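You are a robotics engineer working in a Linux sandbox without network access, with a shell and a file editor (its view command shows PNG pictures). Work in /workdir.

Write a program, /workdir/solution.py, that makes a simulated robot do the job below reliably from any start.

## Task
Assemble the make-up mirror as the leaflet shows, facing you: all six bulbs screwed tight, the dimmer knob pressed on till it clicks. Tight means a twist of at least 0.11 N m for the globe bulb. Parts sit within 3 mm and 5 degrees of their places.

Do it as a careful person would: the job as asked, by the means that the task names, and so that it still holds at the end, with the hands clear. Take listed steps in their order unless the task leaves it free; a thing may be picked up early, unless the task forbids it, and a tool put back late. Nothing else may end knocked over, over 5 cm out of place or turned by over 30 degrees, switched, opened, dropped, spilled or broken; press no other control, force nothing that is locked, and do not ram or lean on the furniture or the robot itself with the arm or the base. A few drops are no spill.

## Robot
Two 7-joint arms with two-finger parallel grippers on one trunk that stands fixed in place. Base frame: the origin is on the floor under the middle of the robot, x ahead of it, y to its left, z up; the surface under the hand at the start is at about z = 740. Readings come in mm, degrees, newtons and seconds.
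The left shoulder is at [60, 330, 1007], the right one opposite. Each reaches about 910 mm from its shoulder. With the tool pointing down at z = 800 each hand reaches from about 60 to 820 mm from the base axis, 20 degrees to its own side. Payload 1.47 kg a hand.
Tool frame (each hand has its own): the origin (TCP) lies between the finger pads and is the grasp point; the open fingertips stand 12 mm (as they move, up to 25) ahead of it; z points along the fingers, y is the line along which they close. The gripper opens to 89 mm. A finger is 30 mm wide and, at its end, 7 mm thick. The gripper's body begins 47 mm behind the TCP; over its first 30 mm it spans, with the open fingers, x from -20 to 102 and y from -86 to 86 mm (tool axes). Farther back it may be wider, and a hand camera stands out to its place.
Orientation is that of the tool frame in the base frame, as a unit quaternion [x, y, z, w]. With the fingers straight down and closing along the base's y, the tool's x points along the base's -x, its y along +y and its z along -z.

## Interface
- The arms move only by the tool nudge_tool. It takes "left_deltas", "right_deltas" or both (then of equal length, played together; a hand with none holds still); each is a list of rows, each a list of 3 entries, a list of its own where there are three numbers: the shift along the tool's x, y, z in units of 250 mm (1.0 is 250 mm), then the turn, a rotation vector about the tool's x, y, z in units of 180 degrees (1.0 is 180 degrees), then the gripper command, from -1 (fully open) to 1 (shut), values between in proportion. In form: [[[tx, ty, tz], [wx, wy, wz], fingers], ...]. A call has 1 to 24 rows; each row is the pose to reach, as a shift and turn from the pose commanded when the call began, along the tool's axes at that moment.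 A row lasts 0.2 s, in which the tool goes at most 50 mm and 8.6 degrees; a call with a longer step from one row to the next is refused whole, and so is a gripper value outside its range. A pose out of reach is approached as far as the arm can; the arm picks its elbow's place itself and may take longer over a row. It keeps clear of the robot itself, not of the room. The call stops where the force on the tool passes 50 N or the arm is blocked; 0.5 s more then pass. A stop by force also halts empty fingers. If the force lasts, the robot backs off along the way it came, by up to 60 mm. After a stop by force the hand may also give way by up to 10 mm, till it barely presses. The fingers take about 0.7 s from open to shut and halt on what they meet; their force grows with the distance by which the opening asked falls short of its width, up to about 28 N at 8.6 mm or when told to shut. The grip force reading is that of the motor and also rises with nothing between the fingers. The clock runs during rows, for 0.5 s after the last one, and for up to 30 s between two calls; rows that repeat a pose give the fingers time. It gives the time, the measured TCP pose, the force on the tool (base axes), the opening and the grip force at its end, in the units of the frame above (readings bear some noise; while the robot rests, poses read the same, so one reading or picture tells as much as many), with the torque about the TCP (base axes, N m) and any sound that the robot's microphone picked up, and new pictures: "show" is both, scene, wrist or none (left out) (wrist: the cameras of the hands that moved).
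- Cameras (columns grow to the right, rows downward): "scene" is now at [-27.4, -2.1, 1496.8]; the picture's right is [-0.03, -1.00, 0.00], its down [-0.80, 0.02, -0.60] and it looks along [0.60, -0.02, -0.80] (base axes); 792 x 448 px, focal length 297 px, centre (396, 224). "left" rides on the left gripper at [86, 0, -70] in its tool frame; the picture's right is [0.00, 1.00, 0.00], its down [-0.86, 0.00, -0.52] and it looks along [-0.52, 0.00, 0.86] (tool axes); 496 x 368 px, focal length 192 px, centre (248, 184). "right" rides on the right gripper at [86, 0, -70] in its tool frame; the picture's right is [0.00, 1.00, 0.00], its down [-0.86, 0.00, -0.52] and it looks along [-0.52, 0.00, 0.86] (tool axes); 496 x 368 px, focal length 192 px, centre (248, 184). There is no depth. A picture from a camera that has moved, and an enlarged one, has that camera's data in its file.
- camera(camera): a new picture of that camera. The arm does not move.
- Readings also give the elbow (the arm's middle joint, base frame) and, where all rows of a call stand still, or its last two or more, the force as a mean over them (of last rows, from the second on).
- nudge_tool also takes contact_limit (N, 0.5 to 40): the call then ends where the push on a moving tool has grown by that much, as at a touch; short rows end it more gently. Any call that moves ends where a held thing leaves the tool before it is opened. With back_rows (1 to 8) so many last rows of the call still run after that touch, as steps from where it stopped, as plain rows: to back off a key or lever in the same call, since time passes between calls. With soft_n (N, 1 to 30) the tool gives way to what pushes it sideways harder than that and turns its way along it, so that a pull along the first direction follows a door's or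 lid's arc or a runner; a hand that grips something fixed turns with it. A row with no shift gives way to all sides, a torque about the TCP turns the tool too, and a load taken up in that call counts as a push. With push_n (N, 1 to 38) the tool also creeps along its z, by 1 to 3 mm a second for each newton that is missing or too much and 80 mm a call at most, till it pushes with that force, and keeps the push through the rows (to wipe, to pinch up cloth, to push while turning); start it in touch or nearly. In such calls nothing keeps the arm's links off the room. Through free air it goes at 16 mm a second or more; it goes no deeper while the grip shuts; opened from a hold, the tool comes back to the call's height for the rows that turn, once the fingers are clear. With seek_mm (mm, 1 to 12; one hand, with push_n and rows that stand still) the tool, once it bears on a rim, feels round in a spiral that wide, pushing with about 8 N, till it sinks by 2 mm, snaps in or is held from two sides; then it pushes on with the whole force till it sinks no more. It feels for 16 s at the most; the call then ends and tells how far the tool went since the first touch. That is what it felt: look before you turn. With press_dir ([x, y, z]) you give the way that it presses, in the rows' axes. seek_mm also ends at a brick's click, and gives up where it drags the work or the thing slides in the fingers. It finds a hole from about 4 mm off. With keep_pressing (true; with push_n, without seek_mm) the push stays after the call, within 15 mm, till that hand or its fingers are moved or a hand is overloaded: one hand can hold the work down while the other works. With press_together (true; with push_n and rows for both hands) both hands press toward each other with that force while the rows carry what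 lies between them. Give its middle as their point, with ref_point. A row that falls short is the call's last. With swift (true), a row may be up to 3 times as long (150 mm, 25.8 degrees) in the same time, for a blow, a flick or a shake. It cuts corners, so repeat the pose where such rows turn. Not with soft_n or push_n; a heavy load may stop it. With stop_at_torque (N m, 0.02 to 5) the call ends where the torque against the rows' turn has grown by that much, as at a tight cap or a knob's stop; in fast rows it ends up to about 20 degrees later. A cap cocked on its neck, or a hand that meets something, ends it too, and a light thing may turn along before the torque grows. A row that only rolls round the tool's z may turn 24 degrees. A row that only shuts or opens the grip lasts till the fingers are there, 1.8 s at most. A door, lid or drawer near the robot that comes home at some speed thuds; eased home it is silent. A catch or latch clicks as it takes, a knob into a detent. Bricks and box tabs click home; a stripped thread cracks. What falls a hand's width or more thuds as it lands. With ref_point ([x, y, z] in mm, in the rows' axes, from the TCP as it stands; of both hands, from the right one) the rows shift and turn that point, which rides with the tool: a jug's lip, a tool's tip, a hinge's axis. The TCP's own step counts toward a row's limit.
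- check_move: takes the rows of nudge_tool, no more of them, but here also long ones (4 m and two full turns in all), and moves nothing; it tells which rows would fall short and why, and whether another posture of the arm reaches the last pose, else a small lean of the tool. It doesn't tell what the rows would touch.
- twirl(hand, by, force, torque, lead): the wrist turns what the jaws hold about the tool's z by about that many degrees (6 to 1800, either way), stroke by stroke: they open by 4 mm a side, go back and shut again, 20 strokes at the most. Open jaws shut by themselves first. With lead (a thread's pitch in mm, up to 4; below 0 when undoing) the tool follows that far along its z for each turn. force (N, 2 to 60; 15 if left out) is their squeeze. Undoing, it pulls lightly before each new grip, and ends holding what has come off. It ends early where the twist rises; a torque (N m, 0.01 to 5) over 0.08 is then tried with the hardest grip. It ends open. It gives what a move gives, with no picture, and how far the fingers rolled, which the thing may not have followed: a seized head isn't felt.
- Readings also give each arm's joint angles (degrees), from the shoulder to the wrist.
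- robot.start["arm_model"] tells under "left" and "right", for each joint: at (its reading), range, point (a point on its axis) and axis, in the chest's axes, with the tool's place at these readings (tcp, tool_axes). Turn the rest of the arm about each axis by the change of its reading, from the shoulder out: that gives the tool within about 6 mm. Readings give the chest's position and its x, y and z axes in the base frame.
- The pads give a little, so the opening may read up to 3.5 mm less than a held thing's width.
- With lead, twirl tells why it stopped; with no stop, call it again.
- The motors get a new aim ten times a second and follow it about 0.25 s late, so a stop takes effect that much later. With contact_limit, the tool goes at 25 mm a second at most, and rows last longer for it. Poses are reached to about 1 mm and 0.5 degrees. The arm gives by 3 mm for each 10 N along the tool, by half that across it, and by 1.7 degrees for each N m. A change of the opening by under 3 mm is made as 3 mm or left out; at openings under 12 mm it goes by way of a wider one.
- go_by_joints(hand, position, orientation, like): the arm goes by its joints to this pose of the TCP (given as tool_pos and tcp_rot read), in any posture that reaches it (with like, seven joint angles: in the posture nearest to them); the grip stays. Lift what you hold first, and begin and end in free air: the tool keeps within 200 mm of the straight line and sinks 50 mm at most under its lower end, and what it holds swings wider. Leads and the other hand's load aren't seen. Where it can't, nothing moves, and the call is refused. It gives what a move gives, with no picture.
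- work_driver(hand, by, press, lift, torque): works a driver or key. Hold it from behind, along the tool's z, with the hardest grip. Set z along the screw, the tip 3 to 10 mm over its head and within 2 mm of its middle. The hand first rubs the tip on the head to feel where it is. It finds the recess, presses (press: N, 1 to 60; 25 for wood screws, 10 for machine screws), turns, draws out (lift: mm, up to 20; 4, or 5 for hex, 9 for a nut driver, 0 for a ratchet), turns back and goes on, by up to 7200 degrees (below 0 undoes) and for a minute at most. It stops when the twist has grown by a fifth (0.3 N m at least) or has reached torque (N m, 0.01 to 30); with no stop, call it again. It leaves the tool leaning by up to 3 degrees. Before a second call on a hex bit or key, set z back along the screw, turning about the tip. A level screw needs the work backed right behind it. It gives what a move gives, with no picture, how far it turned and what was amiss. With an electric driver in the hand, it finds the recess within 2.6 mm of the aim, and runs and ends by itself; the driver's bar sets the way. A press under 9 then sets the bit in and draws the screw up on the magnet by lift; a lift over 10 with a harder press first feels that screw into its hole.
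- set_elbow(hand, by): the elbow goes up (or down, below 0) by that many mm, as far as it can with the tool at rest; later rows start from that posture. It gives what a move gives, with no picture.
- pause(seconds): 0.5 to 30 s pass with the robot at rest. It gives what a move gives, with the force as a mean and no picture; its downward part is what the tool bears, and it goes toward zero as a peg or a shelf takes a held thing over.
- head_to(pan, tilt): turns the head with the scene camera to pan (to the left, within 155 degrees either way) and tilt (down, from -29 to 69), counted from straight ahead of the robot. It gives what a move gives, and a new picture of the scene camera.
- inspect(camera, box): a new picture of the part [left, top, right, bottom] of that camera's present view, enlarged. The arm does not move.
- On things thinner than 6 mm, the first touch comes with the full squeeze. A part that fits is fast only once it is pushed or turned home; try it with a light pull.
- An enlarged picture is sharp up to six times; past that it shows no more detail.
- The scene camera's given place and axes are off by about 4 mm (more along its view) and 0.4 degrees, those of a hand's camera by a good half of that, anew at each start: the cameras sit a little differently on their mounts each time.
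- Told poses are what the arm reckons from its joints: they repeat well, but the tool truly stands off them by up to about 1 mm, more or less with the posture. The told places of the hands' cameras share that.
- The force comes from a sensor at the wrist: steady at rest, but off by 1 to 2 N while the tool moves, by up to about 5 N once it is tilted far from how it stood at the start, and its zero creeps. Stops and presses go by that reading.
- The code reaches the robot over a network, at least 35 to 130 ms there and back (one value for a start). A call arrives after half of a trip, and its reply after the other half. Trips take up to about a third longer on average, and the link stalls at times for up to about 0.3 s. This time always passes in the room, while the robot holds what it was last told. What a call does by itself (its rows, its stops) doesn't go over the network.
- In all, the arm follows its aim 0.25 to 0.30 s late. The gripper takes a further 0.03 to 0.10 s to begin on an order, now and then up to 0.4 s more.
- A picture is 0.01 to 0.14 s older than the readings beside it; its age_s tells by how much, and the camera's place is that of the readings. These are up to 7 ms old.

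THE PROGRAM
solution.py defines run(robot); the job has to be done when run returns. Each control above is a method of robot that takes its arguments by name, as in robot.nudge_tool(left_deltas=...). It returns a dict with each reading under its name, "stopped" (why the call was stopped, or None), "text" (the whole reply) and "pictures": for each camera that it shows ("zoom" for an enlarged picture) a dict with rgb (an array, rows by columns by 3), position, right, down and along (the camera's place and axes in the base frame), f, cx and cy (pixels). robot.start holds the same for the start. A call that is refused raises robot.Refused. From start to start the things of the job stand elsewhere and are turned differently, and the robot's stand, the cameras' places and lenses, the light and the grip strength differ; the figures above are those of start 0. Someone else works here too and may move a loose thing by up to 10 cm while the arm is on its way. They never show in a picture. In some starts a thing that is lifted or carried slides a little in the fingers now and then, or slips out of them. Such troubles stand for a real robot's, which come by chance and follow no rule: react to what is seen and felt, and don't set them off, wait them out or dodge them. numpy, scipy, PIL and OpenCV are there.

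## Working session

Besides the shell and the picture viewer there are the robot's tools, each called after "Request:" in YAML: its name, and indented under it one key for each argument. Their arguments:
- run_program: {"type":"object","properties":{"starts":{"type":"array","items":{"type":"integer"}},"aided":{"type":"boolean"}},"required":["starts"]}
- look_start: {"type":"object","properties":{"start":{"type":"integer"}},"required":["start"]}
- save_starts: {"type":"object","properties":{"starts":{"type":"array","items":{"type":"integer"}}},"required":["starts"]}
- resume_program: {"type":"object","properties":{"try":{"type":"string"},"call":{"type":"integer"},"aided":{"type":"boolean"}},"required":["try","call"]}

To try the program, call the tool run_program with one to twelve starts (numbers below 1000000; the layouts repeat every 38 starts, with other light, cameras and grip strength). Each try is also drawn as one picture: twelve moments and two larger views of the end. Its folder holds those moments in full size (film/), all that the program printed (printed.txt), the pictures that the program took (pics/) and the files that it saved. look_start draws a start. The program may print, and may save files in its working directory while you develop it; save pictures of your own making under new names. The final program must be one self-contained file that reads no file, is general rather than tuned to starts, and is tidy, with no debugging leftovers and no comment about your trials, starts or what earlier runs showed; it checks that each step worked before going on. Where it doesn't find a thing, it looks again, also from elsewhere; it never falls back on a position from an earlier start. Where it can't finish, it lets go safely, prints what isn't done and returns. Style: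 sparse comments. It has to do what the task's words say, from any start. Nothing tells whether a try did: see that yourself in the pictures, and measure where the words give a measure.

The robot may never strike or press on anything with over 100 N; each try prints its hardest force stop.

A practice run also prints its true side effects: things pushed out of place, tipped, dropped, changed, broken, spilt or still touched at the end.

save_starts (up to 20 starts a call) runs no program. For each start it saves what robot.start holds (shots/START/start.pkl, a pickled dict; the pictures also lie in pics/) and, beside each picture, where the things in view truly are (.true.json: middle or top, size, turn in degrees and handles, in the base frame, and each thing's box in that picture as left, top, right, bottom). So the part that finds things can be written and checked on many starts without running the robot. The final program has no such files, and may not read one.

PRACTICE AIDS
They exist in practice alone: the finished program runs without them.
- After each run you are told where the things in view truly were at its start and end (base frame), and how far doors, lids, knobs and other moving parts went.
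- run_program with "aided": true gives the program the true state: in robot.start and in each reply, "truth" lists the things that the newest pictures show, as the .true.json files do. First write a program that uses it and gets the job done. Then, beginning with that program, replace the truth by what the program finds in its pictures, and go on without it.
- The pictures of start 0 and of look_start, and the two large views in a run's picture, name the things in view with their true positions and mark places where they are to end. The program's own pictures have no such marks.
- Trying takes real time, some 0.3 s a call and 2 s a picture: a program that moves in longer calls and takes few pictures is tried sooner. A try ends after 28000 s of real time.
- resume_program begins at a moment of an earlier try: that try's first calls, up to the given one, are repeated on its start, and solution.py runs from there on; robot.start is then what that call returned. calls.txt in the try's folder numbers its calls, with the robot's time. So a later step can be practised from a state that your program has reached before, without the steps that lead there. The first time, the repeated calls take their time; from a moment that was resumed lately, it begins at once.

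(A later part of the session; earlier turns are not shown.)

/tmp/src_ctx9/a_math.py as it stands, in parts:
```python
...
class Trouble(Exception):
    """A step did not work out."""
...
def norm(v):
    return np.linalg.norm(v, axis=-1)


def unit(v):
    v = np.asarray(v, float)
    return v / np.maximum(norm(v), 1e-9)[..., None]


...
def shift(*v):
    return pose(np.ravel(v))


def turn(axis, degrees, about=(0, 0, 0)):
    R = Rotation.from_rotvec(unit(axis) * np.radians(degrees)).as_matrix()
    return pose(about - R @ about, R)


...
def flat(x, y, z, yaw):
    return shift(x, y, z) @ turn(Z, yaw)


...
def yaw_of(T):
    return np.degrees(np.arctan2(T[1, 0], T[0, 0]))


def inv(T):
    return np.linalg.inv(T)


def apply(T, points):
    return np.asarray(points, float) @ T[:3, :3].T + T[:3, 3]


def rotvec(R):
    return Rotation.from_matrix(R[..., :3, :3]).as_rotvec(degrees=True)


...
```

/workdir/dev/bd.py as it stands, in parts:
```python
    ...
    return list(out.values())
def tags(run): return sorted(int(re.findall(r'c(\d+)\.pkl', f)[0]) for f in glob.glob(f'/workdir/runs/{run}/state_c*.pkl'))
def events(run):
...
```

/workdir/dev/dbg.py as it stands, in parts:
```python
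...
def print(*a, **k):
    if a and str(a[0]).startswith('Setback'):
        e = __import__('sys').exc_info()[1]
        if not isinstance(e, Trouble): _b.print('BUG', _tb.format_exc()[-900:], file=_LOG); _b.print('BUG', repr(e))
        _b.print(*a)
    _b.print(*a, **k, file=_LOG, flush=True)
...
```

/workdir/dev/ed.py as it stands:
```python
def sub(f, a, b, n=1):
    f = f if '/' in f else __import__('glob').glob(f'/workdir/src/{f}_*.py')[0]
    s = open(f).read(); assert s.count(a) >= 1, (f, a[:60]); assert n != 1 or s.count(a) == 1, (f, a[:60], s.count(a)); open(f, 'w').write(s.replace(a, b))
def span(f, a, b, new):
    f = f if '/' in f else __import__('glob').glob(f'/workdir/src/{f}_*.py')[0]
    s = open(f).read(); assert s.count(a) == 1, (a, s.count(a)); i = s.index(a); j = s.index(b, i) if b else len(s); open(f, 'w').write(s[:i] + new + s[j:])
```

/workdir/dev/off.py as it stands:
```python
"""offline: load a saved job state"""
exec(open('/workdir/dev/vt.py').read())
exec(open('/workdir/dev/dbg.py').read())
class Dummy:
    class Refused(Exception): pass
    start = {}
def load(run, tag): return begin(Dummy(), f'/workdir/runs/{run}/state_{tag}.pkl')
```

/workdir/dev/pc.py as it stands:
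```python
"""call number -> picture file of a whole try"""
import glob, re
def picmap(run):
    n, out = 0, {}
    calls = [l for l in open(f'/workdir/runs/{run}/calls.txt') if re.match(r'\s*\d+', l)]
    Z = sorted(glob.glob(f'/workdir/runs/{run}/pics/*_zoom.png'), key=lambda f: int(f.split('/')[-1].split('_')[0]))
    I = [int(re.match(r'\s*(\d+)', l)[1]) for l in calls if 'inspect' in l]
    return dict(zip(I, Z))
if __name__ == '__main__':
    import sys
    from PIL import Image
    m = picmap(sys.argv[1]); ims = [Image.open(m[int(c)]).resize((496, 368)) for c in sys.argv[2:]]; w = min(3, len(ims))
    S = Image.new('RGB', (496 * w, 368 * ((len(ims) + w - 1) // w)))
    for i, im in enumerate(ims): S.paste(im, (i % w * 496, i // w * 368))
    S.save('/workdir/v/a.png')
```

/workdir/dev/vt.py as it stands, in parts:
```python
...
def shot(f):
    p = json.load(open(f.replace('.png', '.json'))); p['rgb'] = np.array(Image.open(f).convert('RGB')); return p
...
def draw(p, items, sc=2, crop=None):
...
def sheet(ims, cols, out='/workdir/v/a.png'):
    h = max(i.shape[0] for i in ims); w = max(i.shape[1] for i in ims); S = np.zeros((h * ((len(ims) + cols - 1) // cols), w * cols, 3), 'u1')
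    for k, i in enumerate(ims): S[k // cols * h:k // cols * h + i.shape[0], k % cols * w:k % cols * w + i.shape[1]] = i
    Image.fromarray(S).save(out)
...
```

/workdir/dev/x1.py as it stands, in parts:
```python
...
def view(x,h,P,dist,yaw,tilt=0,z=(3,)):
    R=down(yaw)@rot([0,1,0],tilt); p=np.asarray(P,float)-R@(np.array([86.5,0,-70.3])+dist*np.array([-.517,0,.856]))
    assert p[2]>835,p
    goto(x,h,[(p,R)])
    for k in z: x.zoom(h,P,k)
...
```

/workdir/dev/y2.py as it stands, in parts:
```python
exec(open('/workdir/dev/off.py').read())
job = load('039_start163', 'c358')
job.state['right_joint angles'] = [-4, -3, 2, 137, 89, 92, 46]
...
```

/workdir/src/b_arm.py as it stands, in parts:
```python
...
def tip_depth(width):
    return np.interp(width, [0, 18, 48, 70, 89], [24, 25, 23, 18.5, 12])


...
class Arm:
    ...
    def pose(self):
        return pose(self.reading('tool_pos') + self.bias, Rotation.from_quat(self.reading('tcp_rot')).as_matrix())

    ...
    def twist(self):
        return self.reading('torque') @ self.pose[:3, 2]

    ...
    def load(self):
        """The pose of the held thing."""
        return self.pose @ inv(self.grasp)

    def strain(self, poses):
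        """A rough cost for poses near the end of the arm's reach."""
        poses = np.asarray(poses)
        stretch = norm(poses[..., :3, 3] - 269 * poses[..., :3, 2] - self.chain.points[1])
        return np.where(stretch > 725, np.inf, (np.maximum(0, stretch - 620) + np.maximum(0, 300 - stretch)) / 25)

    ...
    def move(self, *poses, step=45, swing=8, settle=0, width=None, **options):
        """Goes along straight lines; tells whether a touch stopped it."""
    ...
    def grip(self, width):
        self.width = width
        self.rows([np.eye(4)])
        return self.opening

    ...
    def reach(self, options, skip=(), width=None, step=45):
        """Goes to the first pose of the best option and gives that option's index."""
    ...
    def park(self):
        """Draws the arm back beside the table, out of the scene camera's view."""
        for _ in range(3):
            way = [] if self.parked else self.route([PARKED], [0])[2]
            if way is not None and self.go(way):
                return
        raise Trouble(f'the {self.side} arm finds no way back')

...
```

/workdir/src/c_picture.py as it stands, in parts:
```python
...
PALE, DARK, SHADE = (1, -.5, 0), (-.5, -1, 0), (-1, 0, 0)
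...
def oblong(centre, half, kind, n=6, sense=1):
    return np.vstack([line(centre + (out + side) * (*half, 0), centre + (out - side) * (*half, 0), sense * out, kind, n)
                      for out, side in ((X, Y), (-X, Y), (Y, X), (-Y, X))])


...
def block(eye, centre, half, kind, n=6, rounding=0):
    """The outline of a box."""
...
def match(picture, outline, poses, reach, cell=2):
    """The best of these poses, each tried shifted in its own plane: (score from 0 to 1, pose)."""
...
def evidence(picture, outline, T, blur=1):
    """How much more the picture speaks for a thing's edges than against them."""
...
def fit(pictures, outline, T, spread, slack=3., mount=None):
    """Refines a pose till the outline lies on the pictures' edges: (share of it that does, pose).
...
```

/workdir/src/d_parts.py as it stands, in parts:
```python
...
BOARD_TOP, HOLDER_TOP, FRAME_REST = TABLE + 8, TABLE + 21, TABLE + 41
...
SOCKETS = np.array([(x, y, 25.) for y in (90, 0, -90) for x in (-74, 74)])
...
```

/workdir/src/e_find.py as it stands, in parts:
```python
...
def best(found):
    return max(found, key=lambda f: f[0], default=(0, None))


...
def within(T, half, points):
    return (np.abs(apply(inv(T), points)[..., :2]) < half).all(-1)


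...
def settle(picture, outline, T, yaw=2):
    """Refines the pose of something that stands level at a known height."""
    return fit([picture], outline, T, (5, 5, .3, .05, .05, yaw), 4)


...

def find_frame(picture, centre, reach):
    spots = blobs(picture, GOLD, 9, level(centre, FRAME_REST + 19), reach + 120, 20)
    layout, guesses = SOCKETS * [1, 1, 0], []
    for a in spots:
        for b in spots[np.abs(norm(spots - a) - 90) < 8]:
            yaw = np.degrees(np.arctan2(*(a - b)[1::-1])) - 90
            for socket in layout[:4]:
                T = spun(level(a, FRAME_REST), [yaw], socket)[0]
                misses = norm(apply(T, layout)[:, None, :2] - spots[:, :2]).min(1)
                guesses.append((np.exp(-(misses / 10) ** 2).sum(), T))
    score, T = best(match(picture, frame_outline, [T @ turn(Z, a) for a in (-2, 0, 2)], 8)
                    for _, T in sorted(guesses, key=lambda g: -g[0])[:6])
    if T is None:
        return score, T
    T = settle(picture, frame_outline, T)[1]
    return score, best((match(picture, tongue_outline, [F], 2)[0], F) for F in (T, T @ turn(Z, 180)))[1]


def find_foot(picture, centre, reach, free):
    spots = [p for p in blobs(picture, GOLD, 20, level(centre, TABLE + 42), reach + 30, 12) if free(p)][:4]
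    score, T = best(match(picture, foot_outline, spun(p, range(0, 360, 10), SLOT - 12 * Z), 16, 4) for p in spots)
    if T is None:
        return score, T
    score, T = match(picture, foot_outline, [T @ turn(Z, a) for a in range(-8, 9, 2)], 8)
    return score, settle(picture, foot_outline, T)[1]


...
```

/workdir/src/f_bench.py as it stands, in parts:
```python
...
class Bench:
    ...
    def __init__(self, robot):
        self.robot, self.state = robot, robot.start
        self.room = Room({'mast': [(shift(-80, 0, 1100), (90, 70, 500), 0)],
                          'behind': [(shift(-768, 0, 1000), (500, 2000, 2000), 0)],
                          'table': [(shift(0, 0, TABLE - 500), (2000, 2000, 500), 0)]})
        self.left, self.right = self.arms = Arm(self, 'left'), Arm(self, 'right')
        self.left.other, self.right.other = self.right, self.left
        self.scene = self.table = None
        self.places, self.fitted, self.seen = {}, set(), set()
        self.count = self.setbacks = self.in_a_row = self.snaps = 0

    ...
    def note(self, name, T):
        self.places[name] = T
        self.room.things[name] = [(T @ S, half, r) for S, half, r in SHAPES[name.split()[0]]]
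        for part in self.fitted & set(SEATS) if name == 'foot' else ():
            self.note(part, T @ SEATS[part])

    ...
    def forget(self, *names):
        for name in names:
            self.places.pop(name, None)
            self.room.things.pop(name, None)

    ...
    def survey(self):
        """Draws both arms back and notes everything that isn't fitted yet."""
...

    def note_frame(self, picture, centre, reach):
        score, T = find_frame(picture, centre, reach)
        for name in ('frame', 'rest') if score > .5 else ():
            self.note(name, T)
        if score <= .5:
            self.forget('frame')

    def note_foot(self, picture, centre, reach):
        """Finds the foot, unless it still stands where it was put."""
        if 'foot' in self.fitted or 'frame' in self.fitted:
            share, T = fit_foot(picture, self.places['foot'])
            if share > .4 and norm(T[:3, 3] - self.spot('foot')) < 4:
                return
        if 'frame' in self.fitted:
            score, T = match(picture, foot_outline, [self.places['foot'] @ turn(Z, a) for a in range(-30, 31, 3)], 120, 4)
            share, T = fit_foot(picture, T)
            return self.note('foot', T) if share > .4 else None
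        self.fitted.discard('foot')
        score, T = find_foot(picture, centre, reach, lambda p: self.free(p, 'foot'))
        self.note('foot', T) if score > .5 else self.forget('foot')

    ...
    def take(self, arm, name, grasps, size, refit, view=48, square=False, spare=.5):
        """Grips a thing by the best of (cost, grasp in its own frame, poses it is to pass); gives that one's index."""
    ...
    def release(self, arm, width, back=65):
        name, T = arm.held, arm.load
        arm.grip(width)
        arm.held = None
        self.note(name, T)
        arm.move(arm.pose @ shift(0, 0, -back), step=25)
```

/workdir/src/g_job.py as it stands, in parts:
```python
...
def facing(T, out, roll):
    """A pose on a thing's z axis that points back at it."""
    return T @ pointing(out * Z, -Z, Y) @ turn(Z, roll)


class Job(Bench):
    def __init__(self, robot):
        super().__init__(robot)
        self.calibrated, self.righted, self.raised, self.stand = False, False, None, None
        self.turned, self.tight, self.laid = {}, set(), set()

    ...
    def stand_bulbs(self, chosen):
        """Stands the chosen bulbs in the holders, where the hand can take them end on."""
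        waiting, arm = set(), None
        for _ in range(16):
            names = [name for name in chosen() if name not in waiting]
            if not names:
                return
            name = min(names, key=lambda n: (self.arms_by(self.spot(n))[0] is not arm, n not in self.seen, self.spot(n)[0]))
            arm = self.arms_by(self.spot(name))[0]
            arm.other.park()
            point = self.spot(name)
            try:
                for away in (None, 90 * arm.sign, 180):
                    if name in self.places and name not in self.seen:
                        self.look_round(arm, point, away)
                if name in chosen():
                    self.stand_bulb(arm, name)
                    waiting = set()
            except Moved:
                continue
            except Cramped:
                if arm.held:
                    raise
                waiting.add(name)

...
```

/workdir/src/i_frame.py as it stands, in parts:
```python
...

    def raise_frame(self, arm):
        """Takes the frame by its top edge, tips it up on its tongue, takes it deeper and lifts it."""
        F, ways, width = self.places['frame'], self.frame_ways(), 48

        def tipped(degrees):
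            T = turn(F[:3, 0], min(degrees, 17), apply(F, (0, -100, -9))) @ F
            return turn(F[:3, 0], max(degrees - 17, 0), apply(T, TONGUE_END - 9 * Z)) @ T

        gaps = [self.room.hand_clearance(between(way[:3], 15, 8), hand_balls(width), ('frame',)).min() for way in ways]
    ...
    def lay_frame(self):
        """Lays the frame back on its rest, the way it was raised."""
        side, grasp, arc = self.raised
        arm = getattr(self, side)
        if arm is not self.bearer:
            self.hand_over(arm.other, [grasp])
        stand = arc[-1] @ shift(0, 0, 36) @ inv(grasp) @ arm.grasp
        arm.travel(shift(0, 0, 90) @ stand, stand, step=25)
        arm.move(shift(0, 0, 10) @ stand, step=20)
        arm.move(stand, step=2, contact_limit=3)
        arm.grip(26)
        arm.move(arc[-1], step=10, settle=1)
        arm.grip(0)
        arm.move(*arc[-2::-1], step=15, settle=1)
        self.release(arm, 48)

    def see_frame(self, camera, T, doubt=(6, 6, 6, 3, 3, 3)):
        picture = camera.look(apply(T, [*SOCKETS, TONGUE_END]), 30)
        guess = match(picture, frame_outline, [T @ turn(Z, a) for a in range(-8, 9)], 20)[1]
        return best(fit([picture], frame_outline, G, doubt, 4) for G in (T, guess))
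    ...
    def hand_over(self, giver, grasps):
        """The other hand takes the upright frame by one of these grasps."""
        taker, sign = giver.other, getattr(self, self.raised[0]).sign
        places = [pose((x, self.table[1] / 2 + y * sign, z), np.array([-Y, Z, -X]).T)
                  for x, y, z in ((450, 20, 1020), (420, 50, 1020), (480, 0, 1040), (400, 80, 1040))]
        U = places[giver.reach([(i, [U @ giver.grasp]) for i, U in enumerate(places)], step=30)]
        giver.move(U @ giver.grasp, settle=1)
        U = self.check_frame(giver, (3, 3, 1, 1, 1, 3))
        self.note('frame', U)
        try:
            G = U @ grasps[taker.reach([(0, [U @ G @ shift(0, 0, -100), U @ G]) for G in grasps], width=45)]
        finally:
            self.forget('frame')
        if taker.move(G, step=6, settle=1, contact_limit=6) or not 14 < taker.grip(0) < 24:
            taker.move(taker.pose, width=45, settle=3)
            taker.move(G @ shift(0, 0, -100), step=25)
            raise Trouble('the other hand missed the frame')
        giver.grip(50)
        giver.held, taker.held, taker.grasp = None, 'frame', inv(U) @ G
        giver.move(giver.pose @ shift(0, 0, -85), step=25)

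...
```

```bash
cd /workdir; sed -n 50,147p src/d_parts.py; cat src/a_math.py | sed -n 1,107p
```

```text
        return rows[~behind_bulb(out * Z + rows[:, :3] * [1, 1, -1], out * Z + eye * [1, 1, -1], .8)]
    return outline


def frame_outline(eye, n=16):
    return np.vstack([socket_outline(eye - s, n) + np.r_[s, np.zeros(9)] for s in SOCKETS])


def foot_outline(eye):
    dots = [ring(SHAFT + 18.5 * heading(210 - 40 * k), .5 + .18 * k, SHADE, 4) for k in range(3, 7)]
    return np.vstack([oblong(SLOT, (32.8, 16.9), GOLD, 6), oblong(SLOT, (23.6, 9.7), SHADE, 5),
                      hoop(eye, RING + 2.8 * Z, 22.5, 2.3, GOLD, 16), block(eye, (0, 0, 10), (100, 57.5, 10), PALE, 12, 3)]
                     + dots * int(norm(eye) < 400))


def knob_outline(eye):
    rim = ring(-2.2 * Z, 13, np.add(GOLD, (.6, 0, 0)), 32)
    return np.vstack([rim] + [ring(np.zeros(3), 11.6, ANY, 16)] * int(norm(eye) < 400))


def chamfer_outline(eye):
    """The knob seen from close by, over any ground."""
    rim = ring(-2.2 * Z, 13, ANY, 24)
    return np.vstack([rim[(rim[:, 6:9] + .6 * Z) @ unit(eye) > .2], ring(np.zeros(3), 11.6, ANY, 32)])


def dish_outline(eye):
    return np.vstack([drum(eye, np.zeros(3), 28, 16, PINK, 32), ring(np.zeros(3), 24.2, ANY, 16)])


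def tongue_outline(eye):
    return np.vstack([line((23 * s, -182, 9), (23 * s, -122, 9), s * X, PALE, 8) for s in (1, -1)]
                     + [line((-23, -182, 9), (23, -182, 9), -Y, PALE, 6)])


def holder_outline(eye):
    return np.vstack([ring(np.zeros(3), 7.7, SHADE, 20), ring(np.zeros(3), 13.7, ANY, 20)])


def board_outline(eye):
    return block(eye, (0, 0, -2.5), (110, 75, 5.5), DARK, 14)


def table_outline(eye):
    return oblong(np.array([TABLE_DEPTH / 2, 0, 0]), (TABLE_DEPTH / 2, TABLE_HALF), WOOD, 30)


def leaflet_outline(eye):
    return np.vstack([line((0, -210, 0), (0, 210, 0), -X, PALE, 24)] +
                     [line((0, 210 * s, 0), (22, 210 * s, 60), s * Y, PALE, 5) for s in (1, -1)])


def globe_outline(eye):
    return ball(eye, GLOBE, PALE)


def limb_outline(eye):
    """A globe seen from close by, where its shaded parts may be darker than the ground."""
    return ball(eye, GLOBE, ANY, 48)


def lamps_outline(eye):
    """The six globes of the finished frame, about the end of its tongue."""
    rows = [ball(eye - centre, GLOBE, ANY) + np.r_[centre, np.zeros(9)] for centre in SOCKETS - TONGUE_END + 27.5 * Z]
    return np.vstack([edges[edges[:, 8] > -.3] for edges in rows])


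def behind_bulb(points, eye, margin):
    way = points[:, None] + unit(eye - points[:, None]) * np.arange(1, 60, 1.5)[:, None]
    body = np.interp(way[..., 2], [15, 16, 21, 26.4, 26.5, 39, 42, 43], [0, 12, 9.5, 9, 6.4, 6.4, 0, -1])
    return ((norm(way) < GLOBE + margin / 2) | (norm(way[..., :2]) < body + margin)).any(1)


def bulb_outline(eye):
    near = unit(eye * [1, 1, 0] + 1e-6)
    side, rows = np.cross(Z, near), []
    for r0, h0, r1, h1, kind, n in ((12, 16, 9.5, 21, PALE, 3), (9.5, 21, 9, 26.5, PALE, 4), (6.4, 27, 6.4, 37, ANY, 5)):
        cos = (r0 - (r0 - r1) / (h1 - h0) * (eye[2] - h0)) / (eye @ near)
        for out in [cos * near + s * np.sqrt(1 - cos ** 2) * side for s in (1, -1) if abs(cos) < .9]:
            rows.append(line(r0 * out + h0 * Z, r1 * out + h1 * Z, out, kind, n))
    rim, joint, steep = ring(26.5 * Z, 9, PALE, 32), ring(26.5 * Z, 6.4, PALE, 20, -1), unit(eye - 26.5 * Z)[2]
    front, back = rim[rim[:, :3] @ near > 1], rim[rim[:, :3] @ near < -1]
    front[:, 6:9] = Z + front[:, 6:9] * (steep < 0)
    rows += [front] * int(steep < .75) + [back] * int(.1 < steep < .75)
    rows += [joint[(joint[:, :3] @ near > 1) | (steep > .97)]] * int(steep > .5)
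    dome = ball(eye - 35.6 * Z, 6.8, ANY, 24) + np.r_[35.6 * Z, np.zeros(9)]
    rows = np.vstack([ball(eye, GLOBE, PALE, 40), *rows, dome[dome[:, 2] > 35.5]])
    return rows[~behind_bulb(rows[:, :3], eye, -.3) & ((rows[:, 2] < 15.5) | (norm(rows[:, :3]) > GLOBE + .1))]


def held_outline(eye):
    """A bulb seen past its globe."""
    near, rows = unit(eye * [1, 1, 0]), []
    for radius, height, least, most in ((8.95, 26.5, .5, 2), (6.05, 39.45, .5, 2), (6.75, 38.2, -.1, .5)):
        rim = ring(height * Z, radius, ANY, 40)
        rows.append(rim[(rim[:, 6:9] @ near > least) & (rim[:, 6:9] @ near < most)])
    rows = np.vstack(rows)
    return np.vstack([limb_outline(eye), rows[~behind_bulb(rows[:, :3], eye, -2)]])
"""Assembles the make-up mirror: foot, knob, dish, frame, then six bulbs."""
import cv2
import numpy as np
from scipy.spatial.transform import Rotation

X, Y, Z = np.eye(3)
TABLE = 740.0


class Trouble(Exception):
    """A step did not work out."""


class Cramped(Trouble):
    """There is no room or reach for a move."""


class Moved(Trouble):
    """A thing is not where it was seen."""


class Slipped(Trouble):
    """A held thing left the fingers."""


# ---------------------------------------------------------------- geometry

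def norm(v):
    return np.linalg.norm(v, axis=-1)


def unit(v):
    v = np.asarray(v, float)
    return v / np.maximum(norm(v), 1e-9)[..., None]


def wrap(degrees, period=360):
    return (degrees + period / 2) % period - period / 2


def angle(a, b):
    return np.degrees(np.arccos(np.clip(unit(a) @ unit(b), -1, 1)))


def pose(position=(0, 0, 0), rotation=np.eye(3)):
    T = np.eye(4)
    T[:3, :3], T[:3, 3] = rotation, position
    return T


def shift(*v):
    return pose(np.ravel(v))


def turn(axis, degrees, about=(0, 0, 0)):
    R = Rotation.from_rotvec(unit(axis) * np.radians(degrees)).as_matrix()
    return pose(about - R @ about, R)


def twist(v):
    """Pose from a shift in mm and a rotation vector in degrees."""
    return pose(v[:3], Rotation.from_rotvec(v[3:], degrees=True).as_matrix())


def pointing(position, z, x):
    z = unit(z)
    x = unit(x - z * (x @ z))
    return pose(position, np.column_stack([x, np.cross(z, x), z]))


def flat(x, y, z, yaw):
    return shift(x, y, z) @ turn(Z, yaw)


def heading(degrees):
    return turn(Z, degrees)[:3, 0]


def yaw_of(T):
    return np.degrees(np.arctan2(T[1, 0], T[0, 0]))


def inv(T):
    return np.linalg.inv(T)


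def apply(T, points):
    return np.asarray(points, float) @ T[:3, :3].T + T[:3, 3]


def rotvec(R):
    return Rotation.from_matrix(R[..., :3, :3]).as_rotvec(degrees=True)


def rolled(A, B):
    """How far B is rolled on from A about their z."""
    return (yaw_of(inv(A) @ B) + 20) % 360 - 20


def between(poses, step, swing):
    """Poses along straight lines through the given ones, without the first."""
    out = []
    for A, B in zip(poses, poses[1:]):
        w, d = rotvec(inv(A) @ B), B[:3, 3] - A[:3, 3]
        n = int(np.ceil(max(norm(d) / step, norm(w) / swing, 1e-3)))
        out += [shift(d * s) @ A @ twist(np.r_[0, 0, 0, w * s]) for s in np.arange(1, n + 1) / n]
    return out
```

```bash
cd /workdir; sed -n 440,470p runs/039_start152/calls.txt | tr '\n' ';'; python3 dev/pc.py 039_start152 441 459 460 461 462; ls runs/039_start152/film | head -20; python3 - <<'EOF'
import json,glob
for f in sorted(glob.glob('/workdir/shots/0/pics/*scene.true.json')):
    for t in json.load(open(f)): print(t if isinstance(t,str) else {k:t[k] for k in t if k!='box'})
EOF
```

```text
440 564.7 s nudge_tool;441 564.8 s inspect;442 565.8 s nudge_tool;443 569.4 s nudge_tool;444 570.4 s nudge_tool;445 571.9 s nudge_tool;446 572.9 s nudge_tool;447 574.8 s go_by_joints;448 575.9 s go_by_joints;449 576.9 s go_by_joints;450 578.1 s go_by_joints;451 580.0 s go_by_joints;452 581.3 s go_by_joints;453 582.5 s go_by_joints;454 582.5 s inspect;455 582.6 s inspect;456 582.7 s inspect;457 582.7 s inspect;458 584.5 s inspect;459 584.6 s inspect;460 584.7 s inspect;461 584.8 s inspect;462 584.9 s inspect;463 584.9 s inspect;464 585.0 s inspect;465 585.1 s inspect;466 585.2 s inspect;467 587.0 s inspect;468 587.1 s inspect;469 587.2 s inspect;470 587.3 s inspect;00_0s.png
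01_68s.png
02_118s.png
03_242s.png
04_459s.png
05_707s.png
06_872s.png
07_1192s.png
08_1630s.png
09_2109s.png
10_2339s.png
11_2691s.png
time_s
things
```

View /workdir/v/a.png

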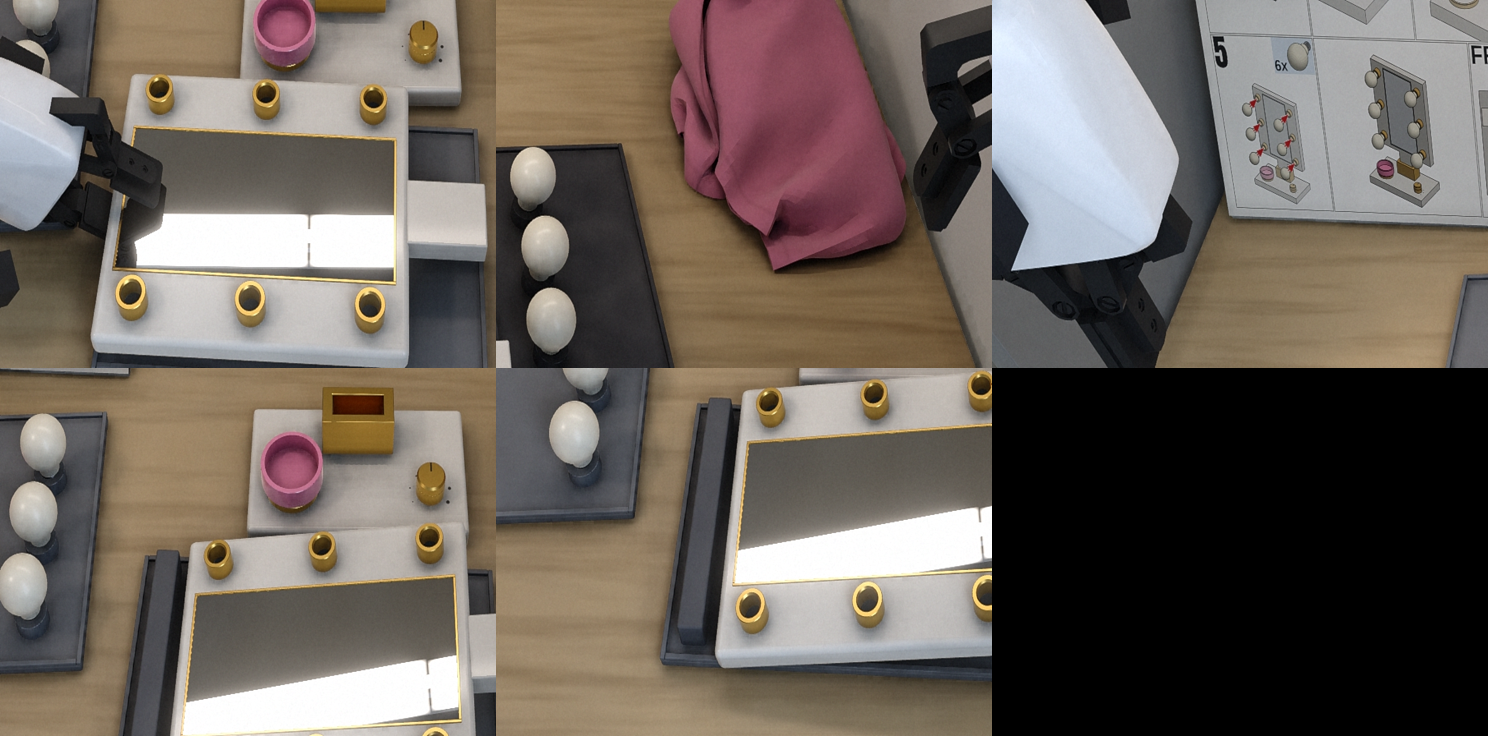

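```bash
cd /workdir; python3 - <<'EOF'
import json,glob
for t in json.load(open(glob.glob('/workdir/shots/0/pics/*scene.true.json')[0]))['things']: print({k:t[k] for k in t if k!='box'})
EOF
cat > dev/y3.py <<'EOF'
exec(open('/workdir/dev/off.py').read()); exec(open('/workdir/dev/pc.py').read().split('if __name__')[0])
run = '039_start152'; job = load(run, 'c425'); m = picmap(run)
def overview(job, calls):
    shots = [shot(m[c]) for c in calls]; job.scene.zoom = lambda *a: shots.pop(0)
    return job.scene.overview([job.table + (x, y, 0) for x in (-30, 680) for y in (-570, 570)])
if __name__ == '__main__':
  for calls in ((454, 455, 456, 457), (459, 460, 461, 462)):
    p = overview(job, calls); t = time.time()
    score, T = find_frame(p, job.table + (330, 0, 0), 700); print(score, T[:3, 3], yaw_of(T), time.time() - t)
    for _ in range(2):
        share, T = fit([p], frame_outline, T, (10, 10, 15, 6, 6, 3), 8); print(share, T[:3, 3], rotvec(T), match(p, frame_outline, [T], 2)[0])
EOF
FAKE=1 python3 dev/y3.py
```

```text
{'name': 'mirror foot', 'centre': [672.0, 16.0, 767.0], 'size': [200.0, 115.0, 54.0], 'yaw': -113.0, 'tilt': 0, 'foot_top_z': [740.0, 794.0]}
{'name': 'mirror frame', 'centre': [435.0, 36.0, 789.0], 'size': [196.0, 302.0, 34.0], 'yaw': -2.0, 'tilt': 0, 'foot_top_z': [772.0, 806.0]}
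{'name': 'ring dish', 'centre': [582.0, 330.0, 761.0], 'size': [56.0, 56.0, 26.0], 'yaw': -88.0, 'tilt': 0, 'foot_top_z': [748.0, 774.0]}
{'name': 'dimmer knob', 'centre': [565.0, -215.0, 757.0], 'size': [26.0, 26.0, 18.0], 'yaw': -179.0, 'tilt': 0, 'foot_top_z': [748.0, 766.0]}
{'name': 'globe bulb', 'centre': [352.0, 247.0, 756.0], 'size': [40.0, 40.0, 60.0], 'yaw': 23.0, 'tilt': 69, 'foot_top_z': [723.0, 790.0]}
{'name': 'globe bulb', 'centre': [514.0, 334.0, 764.0], 'size': [40.0, 40.0, 60.0], 'yaw': -65.0, 'tilt': 69, 'foot_top_z': [731.0, 796.0]}
{'name': 'globe bulb', 'centre': [576.0, 245.0, 766.0], 'size': [40.0, 40.0, 60.0], 'yaw': 118.0, 'tilt': 79, 'foot_top_z': [737.0, 794.0]}
{'name': 'globe bulb', 'centre': [625.0, -181.0, 764.0], 'size': [40.0, 40.0, 60.0], 'yaw': 157.0, 'tilt': 69, 'foot_top_z': [731.0, 796.0]}
{'name': 'globe bulb', 'centre': [554.0, -101.0, 756.0], 'size': [40.0, 40.0, 60.0], 'yaw': 68.0, 'tilt': 69, 'foot_top_z': [723.0, 788.0]}
{'name': 'globe bulb', 'centre': [386.0, -377.0, 756.0], 'size': [40.0, 40.0, 60.0], 'yaw': 124.0, 'tilt': 69, 'foot_top_z': [720.0, 792.0]}
{'name': 'grey bulb board', 'centre': [554.0, 299.0, 750.0], 'size': [150.0, 220.0, 21.0], 'yaw': -88.0, 'tilt': 0, 'foot_top_z': [740.0, 761.0]}
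{'name': 'black bulb board', 'centre': [555.0, -235.0, 750.0], 'size': [150.0, 220.0, 21.0], 'yaw': -90.0, 'tilt': 0, 'foot_top_z': [740.0, 761.0]}
{'name': 'frame rest', 'centre': [434.0, 32.0, 756.0], 'size': [310.0, 190.0, 32.0], 'yaw': -92.0, 'tilt': 0, 'foot_top_z': [740.0, 772.0]}
{'name': 'bulb mirror leaflet', 'centre': [815.0, 420.0, 873.0], 'size': [420.0, 193.0, 265.0], 'yaw': -92.0, 'tilt': 0, 'foot_top_z': [740.0, 1005.0]}
0.4580392 [429.45  16.08 780.94] -0.9840910610492747 0.5208580493927002
1.0 [432.76  14.   775.67] [-7.54  0.12 -1.08] 0.8572315
1.0 [432.8   14.   775.61] [-7.56  0.11 -1.09] 0.85728455
0.44130895 [428.61   8.43 780.99] 4.675740973486805 0.2942471504211426
0.3484848484848485 [435.74   7.67 773.66] [0.08 1.9  4.9 ] 0.4892348
0.3484848484848485 [436.31   7.66 772.82] [0.12 1.82 4.93] 0.49099904
```

```bash
cd /workdir; cat > /tmp/ed2.py <<'EOF'
exec(open('dev/ed.py').read())
sub('e', "def find_frame(picture, centre, reach):", "def find_frame(picture, centre, reach, askew=False):")
sub('e', """    T = settle(picture, frame_outline, T)[1]
    return score, best(""", """    T = settle(picture, frame_outline, T)[1]
    if askew and score < .7:
        poses = [T @ twist((0, 0, sink, a, b, c)) for sink in (0, -20) for a in (-8, 0, 8) for b in (-9, 0, 9) for c in range(-9, 10, 3)]
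        tries = sorted((match(picture, frame_outline, [P], 12) for P in poses), key=lambda f: -f[0])[:4]
        share, A = best(fit([picture], frame_outline, P, (8, 8, 15, 5, 5, 3), 8) for _, P in tries)
        score, T = best([(score + .05, T), (match(picture, frame_outline, [A], 2)[0], A)])
    return score, best(""")
span('f', "    def note_frame(self", "    def note_foot(", '''    def note_frame(self, picture, centre, reach):
        """Finds the lying frame; its rest stays where it was unless it is seen to have gone along."""
        score, T = find_frame(picture, centre, reach, self.calibrated)
        if score < .55:
            return self.forget('frame')
        self.note('frame', T)
        if 'rest' not in self.places or evidence(picture, rest_outline, T) > evidence(picture, rest_outline, self.places['rest']) + 8:
            self.note('rest', T)

''')
sub('f', "self.scene = self.table = None", "self.scene, self.table, self.calibrated = None, None, False")
sub('g', "self.calibrated, self.righted, self.raised, self.stand = False, False, None, None", "self.righted, self.raised, self.stand = False, None, None")
sub('d', """def table_outline(eye):""", '''def rest_outline(eye):
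    """The part of the frame's rest that shows beside the tongue."""
    rows = oblong(np.array([0, -35, -30.]), (95, 155), DARK, 24)
    return rows[(rows[:, 1] < -125) & (np.abs(rows[:, 0]) > 40)]


def table_outline(eye):''')
sub('i', '''    def raise_frame(self, arm):''', '''    def frame_askew(self):
        off = inv(self.places['rest']) @ self.places['frame']
        return norm((off[:3, 3] - 2 * Y) / (25, 5, 4)) > 1 or norm(rotvec(off) / (1.5, 1.5, 6)) > 1

    def reseat_frame(self, arm):
        """Draws the frame back into its place on the rest, by a socket that goes ahead."""
        F, goal = self.places['frame'], self.places['rest'] @ shift(0, 2, 0)
        ahead = apply(inv(F), goal[:3, 3]) + 30 * F[2, :3] * (-1, -1, 0)
        grasps = [(-s[:2] @ unit(ahead[:2]) / 15, facing(shift(s), tip_depth(23) - 13, roll), [goal]) for s in SOCKETS for roll in range(0, 360, 30)]
        self.take(arm, 'frame', grasps, 23, lambda picture, T: fit([picture], frame_outline, T, (4, 4, 2, .3, .3, 1), 4), 130)
        arm.held, end = None, goal @ arm.grasp
        over = shift(0, 0, 6) @ end
        if not arm.move(shift(0, 0, over[2, 3] - arm.pose[2, 3]) @ arm.pose, over, step=6, swing=2, settle=1, contact_limit=12):
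            arm.move(end, step=2, settle=1)
        arm.grip(34)
        arm.move(shift(0, 0, 70) @ arm.pose, step=25)
        self.survey()
        if 'frame' not in self.places or self.frame_askew():
            raise Trouble('the frame lies askew on its rest')

    def raise_frame(self, arm):''')
sub('i', """            arm.other.park()
            self.raise_frame(arm)""", """            arm.other.park()
            if self.frame_askew():
                self.reseat_frame(arm)
            self.raise_frame(arm)""")
sub('i', """        self.release(arm, 48)

    def see_frame""", """        self.release(arm, 48)
        self.note('frame', self.places['rest'])
        self.survey()

    def see_frame""")
sub('i', """        U = places[giver.reach([(i, [U @ giver.grasp]) for i, U in enumerate(places)], step=30)]""",
"""        costs = [i + taker.strain(U @ np.array(grasps) @ shift(0, 0, -90)).min() for i, U in enumerate(places)]
        U = places[giver.reach([(cost, [U @ giver.grasp]) for cost, U in zip(costs, places)], step=30)]""")
sub('i', "U @ G @ shift(0, 0, -100), U @ G]", "U @ G @ shift(0, 0, -90), U @ G]")
sub('i', "taker.move(G @ shift(0, 0, -100), step=25)", "taker.move(G @ shift(0, 0, -90), step=25)")
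EOF
python3 /tmp/ed2.py
cat > dev/y4.py <<'EOF'
exec(open('/workdir/dev/y3.py').read().split('if __name__')[0].replace("exec(open('/workdir/dev/pc.py').read().split('", "")) if 0 else None
exec(open('/workdir/dev/off.py').read()); exec(open('/workdir/dev/pc.py').read().split('if __' + 'name__')[0])
def overview(job, m, calls):
    shots = [shot(m[c]) for c in calls]; job.scene.zoom = lambda *a: shots.pop(0)
    return job.scene.overview([job.table + (x, y, 0) for x in (-30, 680) for y in (-570, 570)])
run = '039_start152'; job = load(run, 'c353'); m = picmap(run); rest = job.places['rest']; print(rest[:3, 3], yaw_of(rest))
ims = []
for calls in ((422, 423, 424, 425), (454, 455, 456, 457), (459, 460, 461, 462)):
    p = overview(job, m, calls); t = time.time()
    score, T = find_frame(p, job.table + (330, 0, 0), 700, True); print(score, T[:3, 3], rotvec(T), time.time() - t, evidence(p, rest_outline, T), evidence(p, rest_outline, rest), len(rest_outline(0)))
    ims.append(draw(p, [(frame_outline, T), (rest_outline, rest)], 1, 600))
    print([round(evidence(p, rest_outline, rest @ shift(0, y, 0))) for y in range(-10, 11, 2)], [round(evidence(p, rest_outline, rest @ shift(y, 0, 0))) for y in range(-10, 11, 2)])
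sheet(ims, 3)
EOF
FAKE=1 python3 dev/y4.py
```

```text
[436.27  66.52 781.01] -2.1135992103197805
0.83507043 [436.67  59.16 781.01] [-0.   -0.   -2.15] 0.5772323608398438 -4.9975915 -0.7773868 20Traceback (most recent call last):
  File "/workdir/dev/y4.py", line 11, in <module>
    ims.append(draw(p, [(frame_outline, T), (rest_outline, rest)], 1, 600))
               ~~~~^^^^^^^^^^^^^^^^^^^^^^^^^^^^^^^^^^^^^^^^^^^^^^^^^^^^^^^
  File "<string>", line 15, in draw
AttributeError: 'Picture' object has no attribute 'rgb'
```

View /workdir/v/a.png

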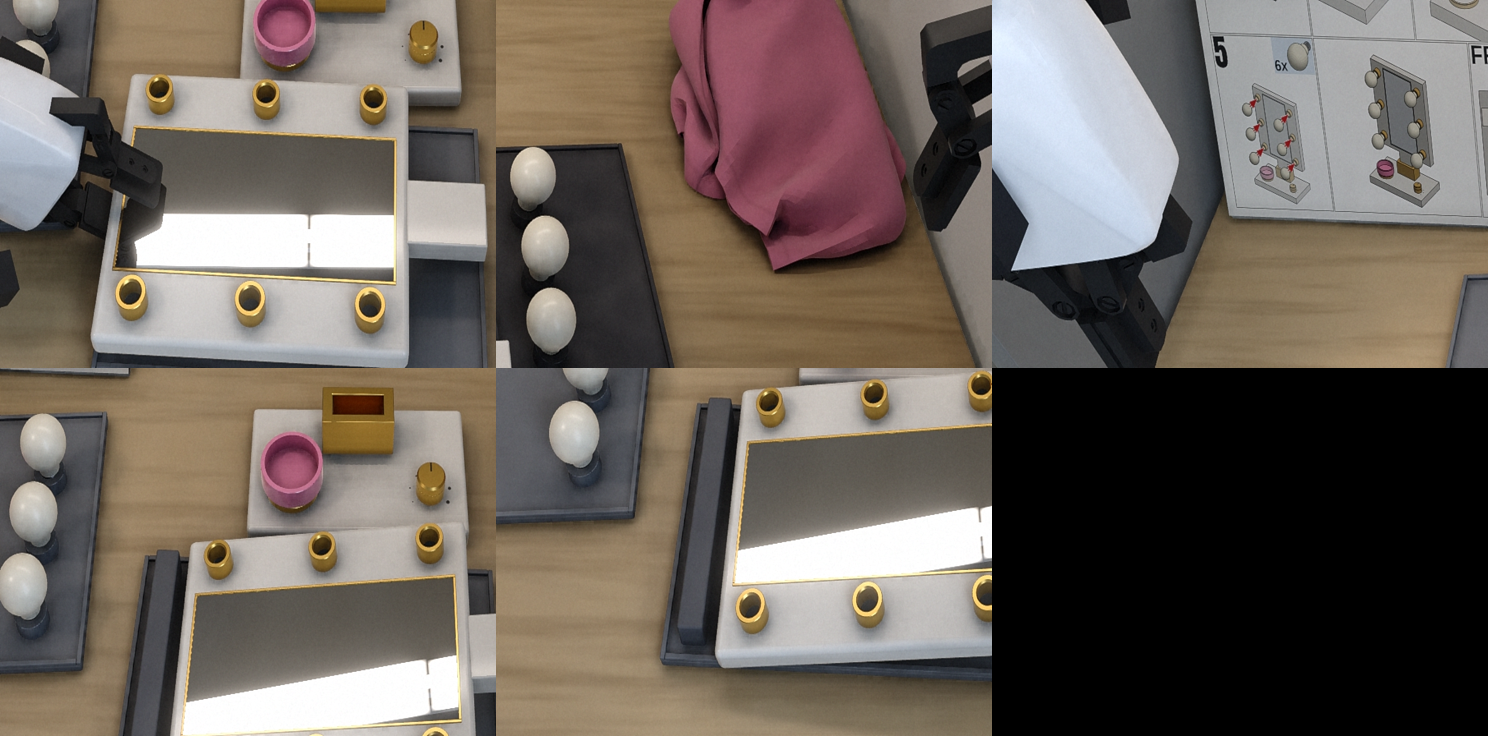

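```bash
cd /workdir; sed -i '1d' dev/y4.py; sed -i "s/    p = overview(job, m, calls); t = time.time()/    p = overview(job, m, calls); t = time.time(); p.rgb = (p.colours - 12).astype('u1')/" dev/y4.py; FAKE=1 python3 dev/y4.py
```

```text
[436.27  66.52 781.01] -2.1135992103197805
0.83507043 [436.67  59.16 781.01] [-0.   -0.   -2.15] 0.621363639831543 -4.9975915 -0.7773868 20
[-6, -5, -5, -5, 0, -1, -3, -9, -10, -9, -9] [-2, -3, -1, 5, 2, -1, 1, 1, -1, -1, -2]
0.8572543 [432.75  14.   775.7 ] [-7.55  0.13 -1.08] 1.2787933349609375 -8.167925 -9.459562 20
[-5, -2, -4, -6, -10, -9, -9, -8, -8, -8, -12] [-5, -8, -9, -7, -8, -9, -8, -5, -7, -9, -11]
0.8809636 [432.7   14.02 775.5 ] [-7.57  0.2  -1.08] 1.2760205268859863 -7.702218 -8.62518 20
[-14, -10, -8, -7, -10, -9, -9, -9, -8, -8, -8] [-5, -7, -10, -7, -9, -9, -8, -5, -7, -8, -9]
```

View /workdir/v/a.png

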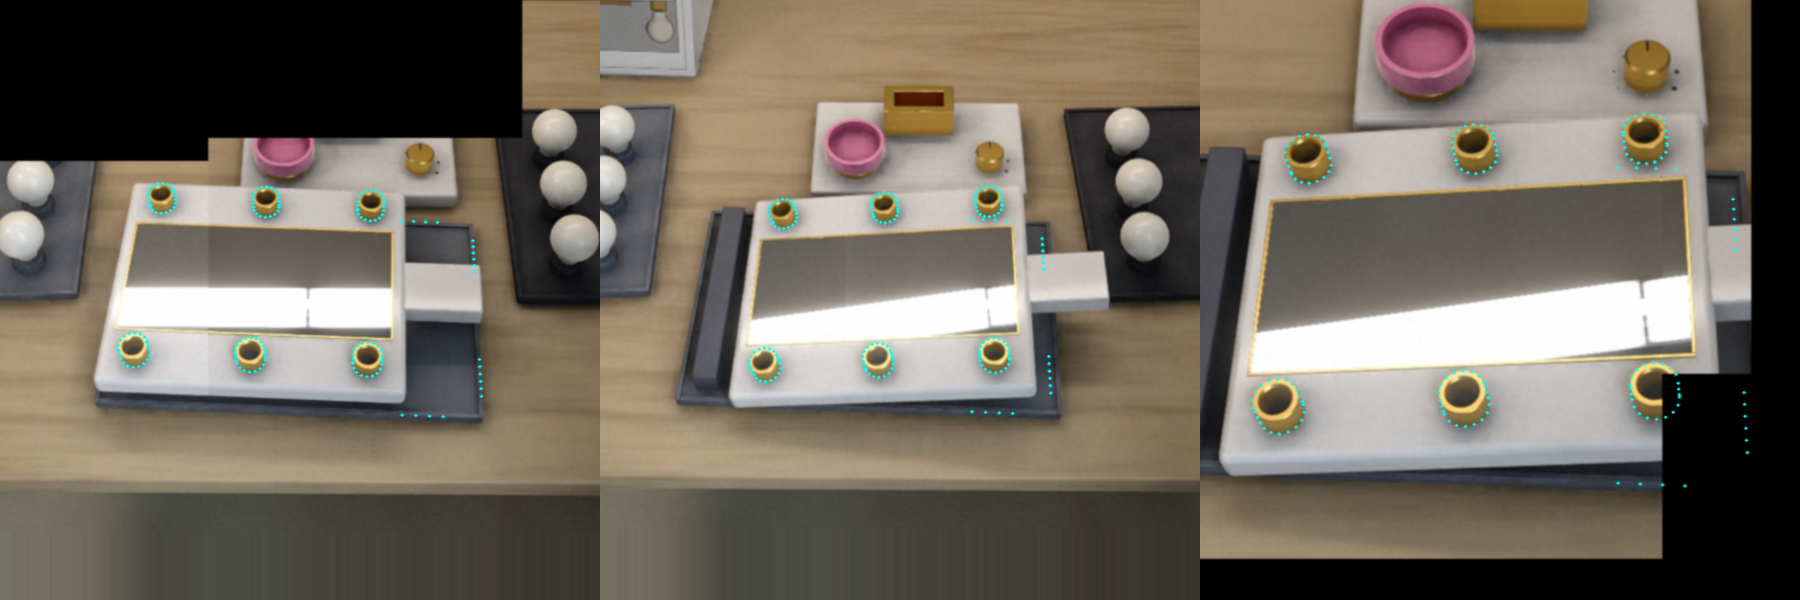

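```bash
cd /workdir; cat > /tmp/ed3.py <<'EOF'
exec(open('dev/ed.py').read())
span('d', "def rest_outline(eye):", "def table_outline", '''def rest_outline(eye):
    return block(eye, (0, -35, -35.5), (95, 155, 5.5), DARK, 40)


''')
sub('e', '''def find_foot(picture''', '''def find_rest(picture, frame, near):
    """Finds the frame's rest near a pose, by the edges that the frame leaves in view."""
    for span in (30, 6):
        rows, eye = rest_outline(picture.eye(near)), picture.eye(frame)
        points = apply(inv(frame) @ near, rows[:, :3])
        crossing = points + (eye - points) * (points[:, 2:] / (points[:, 2:] - eye[2]))
        rows = rows[~within(np.eye(4), (101, 123), crossing) & ~within(shift(0, -151, 0), (28, 36), crossing)]
        near = match(picture, lambda eye: rows, [near @ turn(Z, a) for a in range(-6, 7)], span)[1]
    return settle(picture, lambda eye: rows, near)


def find_foot(picture''')
span('f', "    def note_frame(self", "    def note_foot(", '''    def note_frame(self, picture, centre, reach):
        """Finds the lying frame and, if it has shifted, its rest."""
        score, T = find_frame(picture, centre, reach, self.calibrated)
        if score < .55:
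            return self.forget('frame')
        self.note('frame', T)
        rest = self.places.get('rest', T)
        if norm((T - rest)[:3, 3]) > 2.5:
            share, found = best(find_rest(picture, T, near) for near in (rest, flat(*T[:2, 3], FRAME_REST, yaw_of(T))))
            rest = found if share > .6 else rest
        self.note('rest', rest)

''')
EOF
python3 /tmp/ed3.py
cat > dev/y4.py <<'EOF'
exec(open('/workdir/dev/off.py').read()); exec(open('/workdir/dev/pc.py').read().split('if __' + 'name__')[0])
def overviews(run, job):
    m = picmap(run); K = sorted(m); out = []
    S = {c: json.load(open(m[c].replace('.png', '.json'))) for c in K}
    for c in K:
        if all(c + i in S and S[c + i]['position'][2] > 1400 and 560 < S[c + i]['f'] < 900 for i in range(4)) and (not out or c > out[-1][0] + 3):
            shots = [shot(m[c + i]) for i in range(4)]; job.scene.zoom = lambda *a: shots.pop(0)
            p = job.scene.overview([job.table + (x, y, 0) for x in (-30, 680) for y in (-570, 570)]); p.rgb = (p.colours - 12).astype('u1'); out.append((c, p))
            if len(out) > 5: break
    return out
ims = []
for run in ('039_start152', '039_start153', '039_start163', '038_start19', '038_start121', '037_start91', '037_start93'):
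    tag = sorted((int(f.split('_c')[-1][:-4]) for f in glob.glob(f'/workdir/runs/{run}/state_c*.pkl')))[0]
    job = load(run, f'c{tag}'); rest = job.places['rest']
    for c, p in overviews(run, job)[1:]:
        t = time.time(); score, T = find_frame(p, job.table + (330, 0, 0), 700, True)
        if score < .55 or T[2, 2] < .9: print(run, c, 'no frame', score); continue
        R = [find_rest(p, T, near) for near in (rest, rest @ shift(15, -20, 0))]
        print(run, c, f'{score:.2f}', 'frame', (inv(rest) @ T)[:3, 3], 'rest', *[f'{s:.2f} {(inv(rest) @ F)[:3, 3]} {rotvec(inv(rest) @ F)[2]:.1f}' for s, F in R], f'{time.time() - t:.1f}')
        if run == '039_start152': ims.append(draw(p, [(frame_outline, T), (rest_outline, R[0][1])], 1, 500))
sheet(ims[-3:], 3)
EOF
FAKE=1 python3 dev/y4.py
```

```text
Traceback (most recent call last):
  File "/workdir/dev/y4.py", line 21, in <module>
    sheet(ims[-3:], 3)
    ~~~~~^^^^^^^^^^^^^
  File "<string>", line 24, in sheet
ValueError: max() iterable argument is empty
```

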